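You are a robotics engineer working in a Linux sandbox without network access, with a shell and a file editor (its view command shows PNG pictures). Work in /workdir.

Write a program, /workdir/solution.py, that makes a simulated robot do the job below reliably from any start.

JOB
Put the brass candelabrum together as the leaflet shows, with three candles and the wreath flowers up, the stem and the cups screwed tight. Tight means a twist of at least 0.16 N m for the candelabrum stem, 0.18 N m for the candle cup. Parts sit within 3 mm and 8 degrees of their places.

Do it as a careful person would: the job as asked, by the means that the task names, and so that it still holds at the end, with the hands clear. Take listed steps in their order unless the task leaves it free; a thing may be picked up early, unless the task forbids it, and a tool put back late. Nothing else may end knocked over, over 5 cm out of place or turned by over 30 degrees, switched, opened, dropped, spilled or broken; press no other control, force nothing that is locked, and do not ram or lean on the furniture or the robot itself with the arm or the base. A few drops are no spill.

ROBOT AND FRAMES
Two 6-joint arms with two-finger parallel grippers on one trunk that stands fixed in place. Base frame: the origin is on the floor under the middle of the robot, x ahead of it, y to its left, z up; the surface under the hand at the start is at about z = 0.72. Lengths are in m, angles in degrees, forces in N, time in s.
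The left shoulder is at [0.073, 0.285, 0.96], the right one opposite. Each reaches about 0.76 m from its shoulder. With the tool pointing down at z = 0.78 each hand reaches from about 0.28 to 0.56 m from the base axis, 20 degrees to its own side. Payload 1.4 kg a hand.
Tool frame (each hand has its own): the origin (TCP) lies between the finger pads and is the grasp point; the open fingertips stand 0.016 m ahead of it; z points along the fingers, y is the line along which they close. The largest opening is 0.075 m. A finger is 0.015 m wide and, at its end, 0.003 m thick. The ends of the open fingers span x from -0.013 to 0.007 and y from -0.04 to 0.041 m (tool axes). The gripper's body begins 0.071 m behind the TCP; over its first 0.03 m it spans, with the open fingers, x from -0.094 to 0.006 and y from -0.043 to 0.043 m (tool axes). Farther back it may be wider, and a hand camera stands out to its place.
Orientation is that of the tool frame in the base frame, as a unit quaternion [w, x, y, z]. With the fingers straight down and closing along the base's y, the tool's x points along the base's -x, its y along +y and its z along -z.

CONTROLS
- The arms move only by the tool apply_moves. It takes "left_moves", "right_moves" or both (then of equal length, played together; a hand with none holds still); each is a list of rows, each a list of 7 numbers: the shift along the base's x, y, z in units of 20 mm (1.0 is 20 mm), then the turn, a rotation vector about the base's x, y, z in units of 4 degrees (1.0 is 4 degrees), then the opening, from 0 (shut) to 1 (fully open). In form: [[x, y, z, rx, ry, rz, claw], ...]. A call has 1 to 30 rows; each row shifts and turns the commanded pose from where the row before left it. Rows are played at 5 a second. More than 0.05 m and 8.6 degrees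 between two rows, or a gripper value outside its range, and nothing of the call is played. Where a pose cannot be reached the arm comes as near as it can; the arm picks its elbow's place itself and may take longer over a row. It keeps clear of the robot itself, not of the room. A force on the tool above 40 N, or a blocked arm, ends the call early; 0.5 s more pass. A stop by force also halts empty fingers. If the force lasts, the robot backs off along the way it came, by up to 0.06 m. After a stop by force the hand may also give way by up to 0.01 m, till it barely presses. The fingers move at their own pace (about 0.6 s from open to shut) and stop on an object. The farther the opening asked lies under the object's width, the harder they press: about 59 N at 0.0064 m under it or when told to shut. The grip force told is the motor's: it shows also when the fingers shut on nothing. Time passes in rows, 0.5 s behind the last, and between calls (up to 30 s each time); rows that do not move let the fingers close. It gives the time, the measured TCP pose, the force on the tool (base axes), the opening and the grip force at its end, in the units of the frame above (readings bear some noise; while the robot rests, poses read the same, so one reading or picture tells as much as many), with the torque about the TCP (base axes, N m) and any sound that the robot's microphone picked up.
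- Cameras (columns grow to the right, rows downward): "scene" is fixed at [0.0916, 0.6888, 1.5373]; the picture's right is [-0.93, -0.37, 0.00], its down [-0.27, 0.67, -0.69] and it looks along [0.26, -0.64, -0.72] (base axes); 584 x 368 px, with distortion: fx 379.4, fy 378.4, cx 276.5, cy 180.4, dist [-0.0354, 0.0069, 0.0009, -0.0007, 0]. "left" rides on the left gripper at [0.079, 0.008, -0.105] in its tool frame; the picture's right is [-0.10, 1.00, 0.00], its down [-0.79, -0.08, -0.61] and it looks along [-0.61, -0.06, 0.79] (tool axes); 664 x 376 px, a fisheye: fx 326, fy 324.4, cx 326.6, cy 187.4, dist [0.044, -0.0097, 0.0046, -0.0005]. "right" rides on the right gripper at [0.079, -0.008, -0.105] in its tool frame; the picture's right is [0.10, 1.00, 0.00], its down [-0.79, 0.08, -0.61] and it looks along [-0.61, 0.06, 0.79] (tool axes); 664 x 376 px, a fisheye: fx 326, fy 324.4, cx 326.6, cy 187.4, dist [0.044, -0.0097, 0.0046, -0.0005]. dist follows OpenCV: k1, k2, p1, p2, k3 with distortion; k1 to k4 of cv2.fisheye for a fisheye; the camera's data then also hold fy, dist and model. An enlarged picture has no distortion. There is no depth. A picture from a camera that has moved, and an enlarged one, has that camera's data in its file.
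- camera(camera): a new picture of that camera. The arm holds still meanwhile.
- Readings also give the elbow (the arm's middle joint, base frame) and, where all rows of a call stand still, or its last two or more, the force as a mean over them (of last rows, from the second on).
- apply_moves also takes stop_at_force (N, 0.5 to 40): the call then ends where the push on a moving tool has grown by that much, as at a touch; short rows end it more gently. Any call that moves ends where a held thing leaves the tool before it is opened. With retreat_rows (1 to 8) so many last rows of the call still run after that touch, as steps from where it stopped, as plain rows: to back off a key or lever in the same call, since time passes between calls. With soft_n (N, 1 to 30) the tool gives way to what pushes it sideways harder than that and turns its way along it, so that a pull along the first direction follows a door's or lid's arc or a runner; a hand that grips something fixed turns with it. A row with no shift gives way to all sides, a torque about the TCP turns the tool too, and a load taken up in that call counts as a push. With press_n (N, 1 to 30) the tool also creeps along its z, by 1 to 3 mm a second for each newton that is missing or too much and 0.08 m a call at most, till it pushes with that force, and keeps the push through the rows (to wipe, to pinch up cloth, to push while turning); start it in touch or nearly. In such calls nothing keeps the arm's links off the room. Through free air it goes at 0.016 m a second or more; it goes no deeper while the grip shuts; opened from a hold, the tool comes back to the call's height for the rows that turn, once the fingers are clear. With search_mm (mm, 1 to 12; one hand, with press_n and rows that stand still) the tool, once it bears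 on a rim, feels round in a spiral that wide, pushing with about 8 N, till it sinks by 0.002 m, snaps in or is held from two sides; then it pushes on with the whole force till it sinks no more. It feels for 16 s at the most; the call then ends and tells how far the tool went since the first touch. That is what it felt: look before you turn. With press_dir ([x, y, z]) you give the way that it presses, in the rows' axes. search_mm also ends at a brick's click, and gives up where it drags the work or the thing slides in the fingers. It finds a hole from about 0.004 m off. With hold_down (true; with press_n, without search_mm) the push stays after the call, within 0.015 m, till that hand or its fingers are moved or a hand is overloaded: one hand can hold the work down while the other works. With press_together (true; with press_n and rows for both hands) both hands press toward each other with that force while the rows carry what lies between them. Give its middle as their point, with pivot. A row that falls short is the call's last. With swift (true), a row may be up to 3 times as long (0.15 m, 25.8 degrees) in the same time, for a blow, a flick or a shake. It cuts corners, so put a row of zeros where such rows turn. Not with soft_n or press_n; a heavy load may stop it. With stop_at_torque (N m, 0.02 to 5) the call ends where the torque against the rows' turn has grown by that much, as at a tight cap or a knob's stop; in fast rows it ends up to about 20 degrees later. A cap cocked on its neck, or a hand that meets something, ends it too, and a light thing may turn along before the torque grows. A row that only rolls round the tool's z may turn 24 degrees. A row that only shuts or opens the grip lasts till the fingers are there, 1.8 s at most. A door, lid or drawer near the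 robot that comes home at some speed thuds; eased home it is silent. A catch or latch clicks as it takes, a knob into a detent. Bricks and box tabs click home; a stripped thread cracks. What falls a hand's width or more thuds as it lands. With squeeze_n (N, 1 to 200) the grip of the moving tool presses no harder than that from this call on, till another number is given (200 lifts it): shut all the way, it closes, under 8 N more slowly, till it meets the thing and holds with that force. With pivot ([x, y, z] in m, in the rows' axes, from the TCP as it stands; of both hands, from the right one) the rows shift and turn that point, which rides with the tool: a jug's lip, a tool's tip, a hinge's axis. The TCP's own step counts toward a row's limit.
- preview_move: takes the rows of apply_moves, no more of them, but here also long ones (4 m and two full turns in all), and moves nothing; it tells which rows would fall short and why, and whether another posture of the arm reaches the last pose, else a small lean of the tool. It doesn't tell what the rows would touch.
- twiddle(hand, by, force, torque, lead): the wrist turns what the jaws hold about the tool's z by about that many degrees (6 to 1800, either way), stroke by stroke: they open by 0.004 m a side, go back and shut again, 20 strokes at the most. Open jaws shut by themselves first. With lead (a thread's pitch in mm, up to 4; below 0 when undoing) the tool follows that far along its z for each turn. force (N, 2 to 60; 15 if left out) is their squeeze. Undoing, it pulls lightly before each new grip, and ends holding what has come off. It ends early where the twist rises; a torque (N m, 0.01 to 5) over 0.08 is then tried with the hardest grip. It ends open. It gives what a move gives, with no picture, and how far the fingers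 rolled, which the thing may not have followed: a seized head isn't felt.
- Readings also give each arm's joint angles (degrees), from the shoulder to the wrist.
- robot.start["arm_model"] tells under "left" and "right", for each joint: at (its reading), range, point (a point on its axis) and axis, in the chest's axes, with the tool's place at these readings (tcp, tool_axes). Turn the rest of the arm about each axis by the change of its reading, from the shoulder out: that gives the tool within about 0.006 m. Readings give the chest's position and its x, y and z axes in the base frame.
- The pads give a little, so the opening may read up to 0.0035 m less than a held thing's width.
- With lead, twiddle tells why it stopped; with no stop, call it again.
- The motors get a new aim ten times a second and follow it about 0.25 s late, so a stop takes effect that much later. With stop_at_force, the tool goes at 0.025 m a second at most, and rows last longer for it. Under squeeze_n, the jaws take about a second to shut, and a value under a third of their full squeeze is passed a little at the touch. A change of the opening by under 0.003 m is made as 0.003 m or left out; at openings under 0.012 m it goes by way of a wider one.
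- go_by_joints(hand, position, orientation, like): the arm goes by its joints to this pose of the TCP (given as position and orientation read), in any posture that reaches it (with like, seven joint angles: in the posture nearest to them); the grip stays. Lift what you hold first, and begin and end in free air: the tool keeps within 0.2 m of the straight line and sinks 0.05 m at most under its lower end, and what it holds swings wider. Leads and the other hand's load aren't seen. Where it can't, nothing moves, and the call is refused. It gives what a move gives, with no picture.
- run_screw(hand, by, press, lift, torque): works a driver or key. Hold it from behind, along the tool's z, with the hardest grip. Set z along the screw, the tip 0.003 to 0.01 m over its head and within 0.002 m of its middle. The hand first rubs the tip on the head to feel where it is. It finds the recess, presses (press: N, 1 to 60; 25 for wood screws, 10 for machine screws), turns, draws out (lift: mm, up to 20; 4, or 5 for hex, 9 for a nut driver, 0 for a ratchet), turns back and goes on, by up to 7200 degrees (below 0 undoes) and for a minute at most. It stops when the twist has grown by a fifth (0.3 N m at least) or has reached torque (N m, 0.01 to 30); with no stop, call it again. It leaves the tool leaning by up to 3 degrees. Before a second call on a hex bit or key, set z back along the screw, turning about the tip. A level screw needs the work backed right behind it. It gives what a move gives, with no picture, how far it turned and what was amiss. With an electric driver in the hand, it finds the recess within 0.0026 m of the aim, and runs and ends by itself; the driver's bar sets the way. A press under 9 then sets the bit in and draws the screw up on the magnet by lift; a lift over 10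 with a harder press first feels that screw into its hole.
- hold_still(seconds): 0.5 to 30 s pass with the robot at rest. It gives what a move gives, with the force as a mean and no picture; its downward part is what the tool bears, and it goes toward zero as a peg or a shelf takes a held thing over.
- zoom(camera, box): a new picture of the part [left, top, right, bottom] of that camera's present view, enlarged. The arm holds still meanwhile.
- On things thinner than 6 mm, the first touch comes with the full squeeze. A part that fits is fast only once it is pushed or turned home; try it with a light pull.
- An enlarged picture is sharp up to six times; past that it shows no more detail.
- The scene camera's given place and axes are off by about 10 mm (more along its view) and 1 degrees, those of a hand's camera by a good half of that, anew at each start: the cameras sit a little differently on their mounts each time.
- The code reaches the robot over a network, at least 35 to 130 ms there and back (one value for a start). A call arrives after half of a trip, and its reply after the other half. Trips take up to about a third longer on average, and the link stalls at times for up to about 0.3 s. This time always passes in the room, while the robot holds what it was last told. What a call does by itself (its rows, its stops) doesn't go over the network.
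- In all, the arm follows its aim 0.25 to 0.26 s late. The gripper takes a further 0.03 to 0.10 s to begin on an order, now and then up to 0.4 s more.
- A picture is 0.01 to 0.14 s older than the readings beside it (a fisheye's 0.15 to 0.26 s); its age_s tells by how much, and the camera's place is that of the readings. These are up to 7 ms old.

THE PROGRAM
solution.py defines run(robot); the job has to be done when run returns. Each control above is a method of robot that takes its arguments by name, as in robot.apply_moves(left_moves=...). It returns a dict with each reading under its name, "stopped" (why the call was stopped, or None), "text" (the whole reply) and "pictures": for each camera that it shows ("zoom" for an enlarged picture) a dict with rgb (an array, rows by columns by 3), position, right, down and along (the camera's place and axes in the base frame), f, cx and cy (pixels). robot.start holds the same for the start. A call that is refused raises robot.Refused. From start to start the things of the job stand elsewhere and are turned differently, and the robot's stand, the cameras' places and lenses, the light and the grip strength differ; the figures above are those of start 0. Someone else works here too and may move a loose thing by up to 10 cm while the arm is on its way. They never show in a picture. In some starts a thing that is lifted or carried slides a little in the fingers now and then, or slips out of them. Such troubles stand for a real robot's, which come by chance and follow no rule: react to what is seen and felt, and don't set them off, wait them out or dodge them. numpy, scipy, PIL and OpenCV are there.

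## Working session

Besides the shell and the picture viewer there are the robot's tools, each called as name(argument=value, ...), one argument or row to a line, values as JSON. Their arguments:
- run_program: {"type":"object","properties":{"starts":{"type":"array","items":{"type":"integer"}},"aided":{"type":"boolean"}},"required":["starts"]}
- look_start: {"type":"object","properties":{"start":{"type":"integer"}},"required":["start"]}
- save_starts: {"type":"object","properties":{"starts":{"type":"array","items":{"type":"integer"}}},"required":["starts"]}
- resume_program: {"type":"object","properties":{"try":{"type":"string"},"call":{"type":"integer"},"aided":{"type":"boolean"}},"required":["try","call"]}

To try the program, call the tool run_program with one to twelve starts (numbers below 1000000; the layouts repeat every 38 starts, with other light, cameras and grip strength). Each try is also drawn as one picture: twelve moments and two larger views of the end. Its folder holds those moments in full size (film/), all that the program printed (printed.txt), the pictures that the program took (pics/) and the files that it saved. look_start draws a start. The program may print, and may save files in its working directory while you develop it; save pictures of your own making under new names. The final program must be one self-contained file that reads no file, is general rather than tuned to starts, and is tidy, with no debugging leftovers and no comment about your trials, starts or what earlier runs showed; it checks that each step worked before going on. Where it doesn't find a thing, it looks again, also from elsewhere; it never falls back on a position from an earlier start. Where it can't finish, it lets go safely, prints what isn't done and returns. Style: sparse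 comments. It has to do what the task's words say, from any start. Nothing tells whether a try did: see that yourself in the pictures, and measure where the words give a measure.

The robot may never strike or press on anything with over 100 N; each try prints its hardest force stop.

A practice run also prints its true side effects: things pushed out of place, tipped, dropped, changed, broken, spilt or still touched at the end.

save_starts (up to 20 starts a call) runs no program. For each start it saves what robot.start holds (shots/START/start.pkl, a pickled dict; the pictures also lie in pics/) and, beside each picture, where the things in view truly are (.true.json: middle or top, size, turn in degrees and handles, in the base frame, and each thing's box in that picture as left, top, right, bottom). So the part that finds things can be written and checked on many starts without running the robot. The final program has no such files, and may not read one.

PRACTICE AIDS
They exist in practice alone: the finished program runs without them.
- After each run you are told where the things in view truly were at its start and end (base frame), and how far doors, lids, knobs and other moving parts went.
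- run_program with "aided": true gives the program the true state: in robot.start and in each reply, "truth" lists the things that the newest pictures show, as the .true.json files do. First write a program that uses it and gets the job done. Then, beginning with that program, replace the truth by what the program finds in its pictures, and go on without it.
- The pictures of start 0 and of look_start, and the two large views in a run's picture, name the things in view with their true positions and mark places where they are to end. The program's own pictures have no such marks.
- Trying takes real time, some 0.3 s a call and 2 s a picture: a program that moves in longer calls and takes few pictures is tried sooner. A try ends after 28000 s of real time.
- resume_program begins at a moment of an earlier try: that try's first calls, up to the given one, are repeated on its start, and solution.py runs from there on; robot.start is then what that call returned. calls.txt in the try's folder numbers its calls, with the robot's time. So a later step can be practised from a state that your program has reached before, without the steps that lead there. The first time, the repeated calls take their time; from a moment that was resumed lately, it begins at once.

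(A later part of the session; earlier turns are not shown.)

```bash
        """Lowers the held part onto its stud or into its cup, pecking at the likeliest places till it goes in."""
        part, depth = arm.part, SLIDE[kind]
        grid = np.stack(np.meshgrid(*[np.arange(-0.005, 0.0051, 0.0004)] * 2, 0.0), -1)[:, :, 0]
        for attempt in range(24):
            if attempt % 6 == 0:
                self.measure(arm, part)
                chance = (1 + (norm(grid) / (0.002 + 5e-5 * attempt)) ** 2) ** -3
            mouth = self.mouth(kind, stud)
            aim = mouth + grid.reshape(-1, 3)[ndimage.gaussian_filter(chance, 2).argmax()]
            self.carry(arm, aim + Z * 0.003, step=0.003, rest=1)
            self.carry(arm, aim - Z * 0.007, step=0.0015, rest=1, free=False)
            log("  peck", np.round((aim - mouth)[:2] * 1e3, 1), np.round((part.p - mouth) * 1e3, 1), arm.force)
            chance *= 1 - 0.85 * (norm((mouth + grid - part.p)[..., :2]) < 0.001)
            if part.p[2] < mouth[2] - 0.003:
                self.carry(arm, np.r_[part.p[:2], mouth[2] - depth], step=0.002, rest=1, free=False, push=-2 * Z)
                seen = self.measure(arm, part)
                off = part.p - self.mouth(kind, stud)
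                log("  down", np.round(off * 1e3, 1), arm.force, depth)
                if not seen or norm(off[:2]) < 0.003 and off[2] < -0.5 * depth:
                    return
            self.carry(arm, np.r_[part.p[:2], mouth[2] + 0.007], step=0.004, rest=attempt % 6 // 5)
        raise Trouble(f"the {kind} does not go on")

    def stroke_for(self, kind, stud, gap):
        """The arm that can turn a part farthest at a time, and the turns of its hand at both ends of the stroke."""
        p = np.tile(self.place_of(kind, stud) + Z * KNOBS[kind][0], (72, 1))
        choices = []
        for arm in self.arms:
            yaws = np.arange(-180, 180, 5) * DEG - arm.side * arm.chain.solve(p[0], downward(0))[0][0]
            solids = self.solids(arm, [self.mounted[kind, stud]], PARK)
            runs, count = ndimage.label(np.isfinite(rate(arm, p, downward(yaws), solids, hand_skin(gap) + [0, 0, 0, 0.003], rise=0.03)))
            for span in (yaws[runs == k + 1] for k in range(count)):
                trim = max(np.ptp(span) - 190 * DEG, 0) / 2
                choices.append((np.ptp(span), arm, span[-1] - trim, span[0] + trim))
        width, *choice = max(choices, key=lambda choice: choice[0], default=[0])
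        if width < 44 * DEG:
            raise Trouble(f"neither hand can turn the {kind}")
        log("screw", kind, stud, choice[0].hand, round(choice[1] / DEG), round(choice[2] / DEG))
        return choice

    def screw(self, kind, stud):
        """Runs a part down its thread with a light grip, then turns it against its stop till it gives no more."""
        key = kind, stud
        height, width = KNOBS[kind]
        gap = width + 0.014
        arm, first, last = self.stroke_for(kind, stud, gap)

        def knob():
            return self.place_of(kind, stud) + Z * (height + max(SHORT[kind] - self.turned[key] / (2 * np.pi) * PITCH, 0))

        def roll(start, end, step, press=0.0, **options):
            yaws = np.linspace(start, end, int(abs(end - start) / step) + 2)[1:]
            stopped = arm.follow(arm.solve(np.tile(knob(), (len(yaws), 1)), downward(yaws))[0], push=-press * Z, **options)
            middle = (start + end) / 2
            return stopped, middle + wrap(np.arctan2(-arm.rot[1, 0], -arm.rot[0, 0]) - middle)

        def clasp(force):
            arm.grip(0, force)
            arm.wait(2)
            if abs(arm.gap - width) > 0.004:
                del self.mounted[key], self.turned[key]
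                raise Lost(f"the {kind} is not on its stud")

        self.park(arm.other)
        arm.grip(gap)
        self.travel(arm, arm.solve(knob() + Z * 0.03, downward(first))[0], rest=2)
        arm.move(knob(), downward(first), step=0.012, rest=1)
        firm, yaw, press = 0, first, 2 if stud else 14
        while firm < (1 if self.turned[key] > RUN_UP else 3):
            if self.turned[key] > 8 * 2 * np.pi:
                del self.mounted[key], self.turned[key]
                raise Trouble(f"the {kind} turns without getting tight")
            clasp(20)
            stopped, end = roll(yaw, last, 7 * DEG, free=False, stop_at_torque=0.1)
            self.turned[key], yaw = self.turned[key] + yaw - end, end
            log("  stroke", bool(stopped), round(self.turned[key] / DEG), arm.gap, arm.torque, arm.force, np.round((arm.p - knob()) * 1e3, 1))
            for _ in range(4 if stopped else 0):
                if yaw - last < 38 * DEG:
                    arm.grip(gap)
                    _, yaw = roll(yaw, min(first, last + 80 * DEG), 7 * DEG)
                clasp(50)
                roll(yaw, yaw - DEG, 0.3 * DEG, press, free=False)
                stopped, end = roll(yaw - DEG, yaw - 36 * DEG, 1.25 * DEG, press, free=False, stop_at_torque=TIGHT)
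                gain, yaw = yaw - end, end
                self.turned[key] += gain
                log("  tighten", bool(stopped), round(gain / DEG, 1), arm.gap, arm.torque, arm.force)
                if not stopped:
                    roll(yaw, yaw, DEG, free=False)
                    break
                if gain < 5 * DEG:
                    firm += 1
                    break
            arm.grip(gap)
            if firm < (1 if self.turned[key] > RUN_UP else 3):
                _, yaw = roll(yaw, first, 7 * DEG)
        self.withdraw(arm)

    def install(self, kind, stud):
        if kind == "foot":
            return self.set_foot()
        for _ in range(5):
            if (kind, stud) in self.mounted:
                return self.screw(kind, stud) if kind in KNOBS else None
            arm = next((arm for arm in self.arms if arm.part), None) or self.fetch(kind, stud)
            part, goals = arm.part, self.goals(kind, stud)
            self.park(arm.other)
            self.bring(arm, self.goal_for(arm, *goals), goals[-1])
            self.carry(arm, self.mouth(kind, stud) + Z * (0 if kind == "wreath" else 0.008), step=0.012, rest=1)
            self.second_view(arm, kind, stud)
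            self.lay_wreath(arm) if kind == "wreath" else self.insert(arm, kind, stud)
            self.let_go(arm)
            part.p[2] = self.place_of(kind, stud)[2]
            if kind in KNOBS or self.sits(arm, kind, stud, part):
                if kind == "cross":
                    self.foot.rot = swing(part.axis, self.foot.axis) @ part.rot
                self.mounted[kind, stud] = part
                self.line_up()
        raise Trouble(f"the {kind} does not come to sit in its place")

    # -- the whole

    def recover(self):
        """Gets both hands clear after a setback."""
        for arm in self.arms:
            arm.resync()
            with contextlib.suppress(Lost):
                self.check_hold(arm)
            if not arm.part and not arm.opening:
                arm.grip(arm.gap + 0.014)
            if clearance(arm, arm.q, self.solids(arm), hand_skin(arm.gap, arm.hold)) < 0.015:
                self.withdraw(arm)

    def work(self, refused):
        self.explore()
        stale = any(sum(part.kind == kind for part in self.parts) < n for kind, n in COUNTS.items())
        for _ in range(len(STEPS) + 12):
            step = next((step for step in STEPS if step not in self.done), None)
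            if step is None:
                return
            try:
                if stale:
                    self.look_again()
                stale = False
                if self.foot is None:
                    raise Lost("the foot is not to be seen")
                self.install(*step)
                self.done.add(step)
                self.setbacks = 0
                log("== done", step)
            except (Trouble, refused) as trouble:
                log("!! setback", step, trouble)
                stale, self.setbacks = True, self.setbacks + 1
                if self.setbacks > 4:
                    raise
                self.recover()

    def finish(self, refused):
        """Puts back what is still held and takes the hands clear."""
        with contextlib.suppress(Trouble, refused):
            self.recover()
        for arm in self.arms:
            with contextlib.suppress(Trouble, refused):
                if arm.part:
                    self.set_down(arm, arm.origin)
            with contextlib.suppress(Trouble, refused):
                self.park(arm)


def run(robot):
    job = Job(robot)
    try:
        job.work(robot.Refused)
    except (Trouble, robot.Refused) as trouble:
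        print(f"Stopped: {trouble}.")
    job.finish(robot.Refused)
    left = [kind for kind, stud in STEPS if (kind, stud) not in job.done]
    print("Not done: " + ", ".join(left) + "." if left else "The candelabrum is put together.")
E
python3 - <<'E'
exec(open('/workdir/dev/ed.py').read())
sub('a_arm','import collections\n','import collections\nimport contextlib\n')
sub('a_arm','''def log(*words):
    print(*words)
''','''def log(*words):
    print(*words)


def keep(views, tag):
    pass
''')
sub('dev/devkit.py','''def keep(v, tag=""):
    d = {k: x for k, x in v.__dict__.items() if not k.startswith('_')}; d['tag'] = tag
    pickle.dump(d, VIEWF); VIEWF.flush(); return v''','''def keep(views, tag=""):
    for v in views:
        d = {k: x for k, x in v.__dict__.items() if not k.startswith('_')}; d['tag'] = tag; d['call'] = ROBOT.n
        d['rgb'] = cv2.imencode('.png', v.rgb)[1]
        pickle.dump(d, VIEWF); VIEWF.flush()''')
sub('dev/lib.py',"v=View.__new__(View);","v=View.__new__(View)\n            if d['rgb'].ndim<3: d['rgb']=cv2.imdecode(d['rgb'],1)\n            ")
E
df -h /workdir | tail -1; du -sh runs runs/047_start1 runs/047_start1/*
```

```text
/dev/vda        252G  2.8G   79G   4% /
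1.2G	runs
```

```bash
cd /workdir && wc -l src/*.py dev/*.py && cat src/a_arm.py
```

```text
   338 src/a_arm.py
   186 src/b_view.py
   299 src/c_parts.py
   205 src/d_plan.py
   182 src/e_find.py
   215 src/f_hands.py
   491 src/g_job.py
    75 dev/ba.py
     8 dev/build.py
    36 dev/cam.py
    17 dev/devkit.py
    23 dev/e1.py
     7 dev/e10.py
    24 dev/e11.py
    22 dev/e12.py
    23 dev/e13.py
    14 dev/e14.py
    24 dev/e15.py
    21 dev/e16.py
    25 dev/e17.py
     6 dev/e18.py
    10 dev/e19.py
    43 dev/e2.py
     5 dev/e20.py
    23 dev/e21.py
    42 dev/e3.py
    17 dev/e4.py
     5 dev/e5.py
    16 dev/e6.py
    10 dev/e7.py
    12 dev/e8.py
    15 dev/e9.py
     3 dev/ed.py
    39 dev/fit.py
    51 dev/jkit.py
    42 dev/kin.py
    20 dev/kin0.py
     5 dev/last.py
    15 dev/lay.py
    55 dev/lib.py
    24 dev/mv0.py
    57 dev/pba.py
    15 dev/plot.py
    24 dev/plotlay.py
    17 dev/sheet.py
    14 dev/t1.py
    13 dev/t10.py
    13 dev/t11.py
     5 dev/t12.py
    17 dev/t13.py
    18 dev/t14.py
    20 dev/t2.py
    14 dev/t20.py
    17 dev/t21.py
    34 dev/t22.py
    36 dev/t23.py
    11 dev/t24.py
     8 dev/t25.py
    13 dev/t26.py
    15 dev/t27.py
    16 dev/t28.py
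    24 dev/t29.py
    16 dev/t3.py
    19 dev/t30.py
    23 dev/t31.py
    28 dev/t32.py
    12 dev/t4.py
     3 dev/t5.py
    47 dev/t6.py
     3 dev/t7.py
    12 dev/t8.py
    14 dev/t9.py
   137 dev/xkit.py
    54 dev/ykit.py
  3462 total
"""Assembles the brass candelabrum: stem, wreath, cross arm, drip pans, cups, candles."""
import collections
import contextlib
import itertools

import cv2
import numpy as np
from scipy import linalg, ndimage, optimize, sparse
from scipy.spatial import ConvexHull
from scipy.spatial.transform import Rotation

TABLE = 0.72
X, Y, Z = np.eye(3)
MM = 0.001
DEG = np.pi / 180


class Trouble(Exception):
    """A step did not work."""


def log(*words):
    print(*words)


def keep(views, tag):
    pass


def unit(v):
    v = np.asarray(v, float)
    return v / (np.linalg.norm(v, axis=-1, keepdims=True) + 1e-12)


def norm(v):
    return np.linalg.norm(v, axis=-1)


def skew(v):
    m = np.zeros(np.shape(v) + (3,))
    m[..., 2, 1], m[..., 0, 2], m[..., 1, 0] = np.moveaxis(v, -1, 0)
    return m - np.swapaxes(m, -1, -2)


def turn(v):
    v = np.asarray(v, float)
    a = norm(v)[..., None, None] + 1e-12
    k = skew(v) / a
    return np.eye(3) + np.sin(a) * k + (1 - np.cos(a)) * (k @ k)


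def turn_of(m):
    return Rotation.from_matrix(m).as_rotvec()


def angle(a, b):
    return np.arccos(np.clip((unit(a) * unit(b)).sum(-1), -1, 1))


def swing(a, b):
    """The shortest turn that takes direction a to b."""
    return turn(unit(np.cross(a, b)) * angle(a, b)[..., None])


def wrap(a):
    return (a + np.pi) % (2 * np.pi) - np.pi


def heading(a):
    return np.stack([np.cos(a), np.sin(a), 0 * a], -1)


def downward(yaw, pitch=0.0, roll=0.0):
    """Fingers down with the camera facing along yaw; pitch leans the fingertips that way."""
    yaw, pitch, roll = (np.asarray(a, float)[..., None] for a in (yaw, pitch, roll))
    return turn(Z * yaw) @ turn(-Y * pitch) @ turn(X * roll) @ np.diag([-1.0, 1.0, -1.0])


# ---------------------------------------------------------------- arms

LOW = np.array([-100, -70, 28, -87, 10, -117]) * DEG
HIGH = np.array([100, 110, 165, 87, 170, 117]) * DEG
LINK_MASS = np.array([1.4, 1.0, 0.45, 0.4, 0.7])
FLEX = np.array([0.0, 0.057, 0.0, 0.34, 0.47, 0.0]) * DEG
PLAY = np.array([0.14, 0.035, 0.03, 0.02, 0.05, 0.035]) * DEG
DROOP = np.array([0.0, 0.0, 0.0, 0.12, 0.055, 0.03]) * DEG
STIFFNESS = np.array([80, 80, 80, 10, 10, 10])
SAG = np.array([0.0, 0.015, 0.015, 0.0, 0.2, 0.0]) * DEG
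LAG = np.array([0.25, 0.05, 0.0, 0.27, 0.36, 0.36]) * DEG
LAG_PER_LOAD = np.array([0.0, 0.094, 0.094, 0.12, 0.35, 0.0]) * DEG
SCATTER = 0.2 * DEG
OPENING = 0.075
MASSES = {"foot": (0.85, 0.006), "stem": (0.275, 0.04), "wreath": (0.02, 0.01), "cross": (0.25, -0.01), "pan": (0.04, 0.003),
          "cup": (0.07, 0.014), "candle": (0.04, 0.05)}
MOUNTS = {"left": ([0.07945, 0.00727, -0.10703], [-0.49623, -0.54761, 1.60189]),
          "right": ([0.0799, -0.00825, -0.10427], [-0.53334, -0.48399, 1.41573])}


class Chain:
    """Kinematics of one arm; all methods take stacks of postures."""

    def __init__(self, side):
        s = self.side = side
        self.points = np.array([[0.06, 0.3 * s, 0.96], [0.08, 0.3 * s, 0.96], [0.08, 0.3 * s, 1.224],
                                [0.02, 0.3 * s, 1.469], [-0.0195, 0.3 * s, 1.543], [0.02, 0.2647 * s, 1.543]])
        self.axes = np.array([-s * Z, Y, Y, Y, -s * X, Y])
        self.tcp = np.array([0.064, 0.1337 * s, 1.543])
        self.tool = np.array([X, s * Z, -s * Y]).T
        self.offset = np.zeros(3)

    def shift(self, step):
        self.points, self.tcp, self.offset = self.points + step, self.tcp + step, self.offset + step

    def frames(self, q):
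        q = np.asarray(q, float)
        steps = turn(self.axes * q[..., None])
        rot, at = np.eye(3), np.broadcast_to(self.points[0], q.shape[:-1] + (3,))
        points, axes = [], []
        for i, link in enumerate(np.diff(np.vstack([self.points, self.tcp]), axis=0)):
            rot = rot @ steps[..., i, :, :]
            points.append(at)
            axes.append(rot @ self.axes[i])
            at = at + rot @ link
        return at, rot @ self.tool, np.stack(points, -2), np.stack(axes, -2)

    def pose(self, q):
        return self.frames(q)[:2]

    def jacobian(self, q, point=None):
        p, _, points, axes = self.frames(q)
        p = p if point is None else point
        return np.swapaxes(np.concatenate([np.cross(axes, p[..., None, :] - points), axes], -1), -1, -2)

    def solve(self, p, rot):
        """Joint angles for tool poses, and how far they stay from the joints' limits (below 0: out of reach)."""
        s = self.side
        wrist = p - rot @ [0.044, 0, 0.1663] - self.points[0]
        bearing = np.arctan2(wrist[..., 1], wrist[..., 0])
        m = turn(-Z * bearing[..., None]) @ rot @ self.tool.T
        pitch = np.arctan2(-s * m[..., 0, 1], -s * m[..., 2, 1])
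        r = np.hypot(wrist[..., 0], wrist[..., 1]) - 0.02 - 0.074 * np.sin(pitch)
        z = wrist[..., 2] - 0.074 * np.cos(pitch)
        upper, fore, crook = 0.264, np.hypot(0.06, 0.245), np.arctan2(0.06, 0.245)
        elbow = np.arccos(np.clip((r * r + z * z - upper ** 2 - fore ** 2) / (2 * upper * fore), -1, 1))
        shoulder = np.arctan2(r, z) - np.arctan2(fore * np.sin(elbow), upper + fore * np.cos(elbow))
        q = np.stack([-s * bearing, shoulder, elbow + crook, wrap(pitch - shoulder - elbow - crook),
                      np.arccos(np.clip(m[..., 1, 1], -1, 1)), np.arctan2(-s * m[..., 1, 0], s * m[..., 1, 2])], -1)
        return q, np.minimum(q - LOW, HIGH - q).min(-1)

    def torque(self, q, point, force):
        """The joint torques from a force at a point given in the tool's frame."""
        p, rot, points, axes = self.frames(q)
        return (axes * np.cross((p + rot @ point)[..., None, :] - points, force)).sum(-1)

    def weight(self, q):
        """The joint torques from the arm's own weight."""
        p, rot, points, axes = self.frames(q)
        centres = [(points[..., k, :] + points[..., k + 1, :]) / 2 for k in (1, 2, 3)] + [points[..., 5, :], p + rot @ [-0.03, 0, -0.09]]
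        return sum((axes * np.cross(centre[..., None, :] - points, -9.81 * mass * Z)).sum(-1) * (np.arange(6) < k + 2)
                   for k, (centre, mass) in enumerate(zip(centres, LINK_MASS)))


def bend(torque):
    """How far the links give beyond the motors."""
    return FLEX * torque + DROOP * np.tanh(torque / 0.05)


class Arm:
    """One arm. Poses are true ones: the readings corrected by the calibration."""

    def __init__(self, robot, hand):
        self.robot, self.hand = robot, hand
        self.side = 1 if hand == "left" else -1
        self.chain = Chain(self.side)
        self.zero = np.zeros(6)
        self.eye, self.eye_rot = np.array(MOUNTS[hand][0]), turn(MOUNTS[hand][1])
        self.lens = robot.start["pictures"].get(hand) or robot.camera(camera=hand)["pictures"][hand]
        self.other = None
        self.part = self.hold = self.origin = None
        self.push = np.zeros(3)
        self.opening = OPENING
        self.play = np.zeros(6)
        self.motor = None
        self.read(robot.start)
        self.resync()

    def read(self, reply):
        def get(name):
            return np.array(reply[f"{self.hand}_{name}"], float)

        q = np.delete(get("joint angles"), 2) * DEG
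        p, rot = self.chain.pose(q)
        told = Rotation.from_quat(np.roll(get("orientation"), -1)).as_matrix()
        weight = np.array([1e4] * 3 + [1.7e3] * 3)
        rows = np.vstack([self.chain.jacobian(q) * weight[:, None], 2e3 * np.eye(6)])
        miss = np.r_[get("position") + self.chain.offset - p, turn_of(told @ rot.T)] * weight
        q = q + np.linalg.lstsq(rows, np.r_[miss, np.zeros(6)], rcond=None)[0]
        if self.motor is not None:
            self.play = np.clip(self.play - (q - self.motor), -PLAY, PLAY)
        self.motor = q
        self.slack = bend(self.chain.weight(q) + self.burden(q)) + self.play
        self.gap, self.force, self.torque = float(get("finger_gap")), get("contact_force"), get("torque")
        self.grip_force = float(get("grasp_force"))
        self.reply = reply
        if self.part:
            self.part.place(self.hold, *self.pose)

    def burden(self, q):
        """The joint torques from the held part's weight and from what the hand pushes on."""
        if self.hold is None:
            return self.chain.torque(q, np.zeros(3), -self.push)
        mass, height = MASSES[self.hold.kind]
        return self.chain.torque(q, self.hold.at(height), -9.81 * mass * Z) + self.chain.torque(q, self.hold.p, -self.push)

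    @property
    def q(self):
        return self.motor + self.zero + self.slack

    @property
    def pose(self):
        return self.chain.pose(self.q)

    @property
    def p(self):
        return self.pose[0]

    @property
    def rot(self):
        return self.pose[1]

    def rows(self, aims):
        p, rot = self.chain.pose(np.vstack([self.aim, aims]))
        steps = np.c_[np.diff(p, axis=0) / 0.02, turn_of(rot[1:] @ np.swapaxes(rot[:-1], 1, 2)) / (4 * DEG)]
        return [[*step, self.opening / OPENING] for step in steps.tolist()]

    def send(self, rows, **options):
        reply = self.robot.apply_moves(**{f"{self.hand}_moves": rows}, **options)
        self.read(reply)
        return reply["stopped"]

    def resync(self):
        self.aim, self.doubt = self.motor.copy(), np.full(6, SCATTER ** 2)

    def follow(self, path, rest=0, free=True, push=(0, 0, 0), **options):
        """Plays true postures, leading each joint by what its friction, its load and a push at the end take.

        After a move in free air the belief about the commanded posture is corrected by where the joints landed.
        """
        path = np.atleast_2d(path)
        before, self.push = self.burden(path), np.array(push, float)
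        burden = before + (self.burden(path) - before) * np.linspace(0, 1, len(path) + 1)[1:, None]
        torque = self.chain.weight(path) + burden
        goals = path - self.zero - bend(torque)
        gives, lags = burden / STIFFNESS + SAG * (torque - burden), LAG + LAG_PER_LOAD * np.abs(torque)
        aims, at, play, way = [], self.motor, self.play, np.zeros(6)
        for goal, give, lag in zip(goals, gives, lags):
            step = goal - (at + play)
            moves = np.abs(step) > np.where(step * way > 0, 0, 0.1 * DEG)
            way = np.where(moves, np.sign(step), way)
            play = np.where(moves, -way * PLAY, play)
            at = np.where(moves, goal - play, at)
            aims.append(at - give + way * lag)
        moved = np.abs(at - self.motor) > 2 * SCATTER
        aims = self.spread(aims + aims[-1:] * rest)
        for i in range(0, len(aims), 30):
            stopped = self.send(self.rows(aims[i:i + 30]), **options)
            self.aim, self.doubt = aims[i:i + 30][-1], self.doubt + (0.07 * DEG) ** 2
            if stopped:
                self.resync()
                return stopped
        if free:
            miss = self.motor - at
            self.doubt = np.maximum(self.doubt, miss ** 2 / 2 - 2 * SCATTER ** 2)
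            gain = (moved | (np.abs(miss) > 2 * SCATTER)) * self.doubt / (self.doubt + SCATTER ** 2)
            self.aim, self.doubt = self.aim + gain * miss, self.doubt * (1 - gain)
        return None

    def spread(self, aims):
        """Splits steps that are too long for one row."""
        out, last = [], self.aim
        for aim in aims:
            (p0, p1), (r0, r1) = self.chain.pose(np.array([last, aim]))
            n = int(max(norm(p1 - p0) / 0.042, norm(turn_of(r1 @ r0.T)) / (7.5 * DEG))) + 1
            out += list(np.linspace(last, aim, n + 1)[1:])
            last = aim
        return np.array(out)

    def solve(self, p, rot):
        q, room = self.chain.solve(p, rot)
        return q, np.minimum(room, np.minimum(q - self.zero - LOW, HIGH + self.zero - q).min(-1))

    def line(self, p, rot, step=0.02, start=None):
        """Postures along a straight line to a pose, or None if the arm can't follow it."""
        p0, r0 = self.chain.pose(self.q if start is None else start)
        spin = turn_of(rot @ r0.T)
        n = int(max(norm(p - p0) / step, norm(spin) / (step * 4))) + 1
        t = np.arange(1, n + 1)[:, None] / n
        path, room = self.solve(p0 + t * (p - p0), turn(t * spin) @ r0)
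        return path if room.min() > -DEG else None

    def move(self, p, rot=None, step=0.02, **options):
        path = self.line(np.asarray(p, float), self.rot if rot is None else rot, step)
        if path is None:
            raise Trouble(f"the {self.hand} hand cannot reach {np.round(p, 3)}")
        return self.follow(path, **options)

    def sweep(self, q, start=None, pace=1.0):
        """Postures along a straight line in joint space, easing in and out."""
        q0 = self.q if start is None else start
        p, rot = self.chain.pose(np.linspace(q0, q, 9))
        far = norm(np.diff(p, axis=0)).sum() / 0.035
        wide = norm(turn_of(rot[1:] @ np.swapaxes(rot[:-1], 1, 2))).sum() / (7 * DEG)
        n = int(max(far, wide) * 1.25 / pace) + 2
        t = np.arange(1, n + 1) / n
        return q0 + np.outer(t - 0.4 * np.sin(2 * np.pi * t) / (2 * np.pi), q - q0)

    def grip(self, opening, force=None):
        self.opening = float(np.clip(opening, 0, OPENING))
        options = {} if force is None else {"squeeze_n": force}
        return self.send([[0] * 6 + [self.opening / OPENING]] * 2, **options)

    def wait(self, rows=2):
        return self.send([[0] * 6 + [self.opening / OPENING]] * rows)

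    def camera(self):
        p, rot = self.pose
        return p + rot @ self.eye, rot @ self.eye_rot

    def look(self):
        return View(self.robot.camera(camera=self.hand)["pictures"][self.hand], self)

    def zoom(self, point, radius):
        """An enlarged picture of what lies within the radius of a point."""
        lens = View(self.lens, self)
        half = np.clip(radius / norm(point - lens.p) * lens.f[0], 56, lens.size[1] / 2 - 2)
        u, v = np.clip(lens.project(point), half, lens.size - half)
        box = [int(round(k)) for k in (u - half, v - half, u + half, v + half)]
        return View(self.robot.zoom(camera=self.hand, box=box)["pictures"]["zoom"], self)
```

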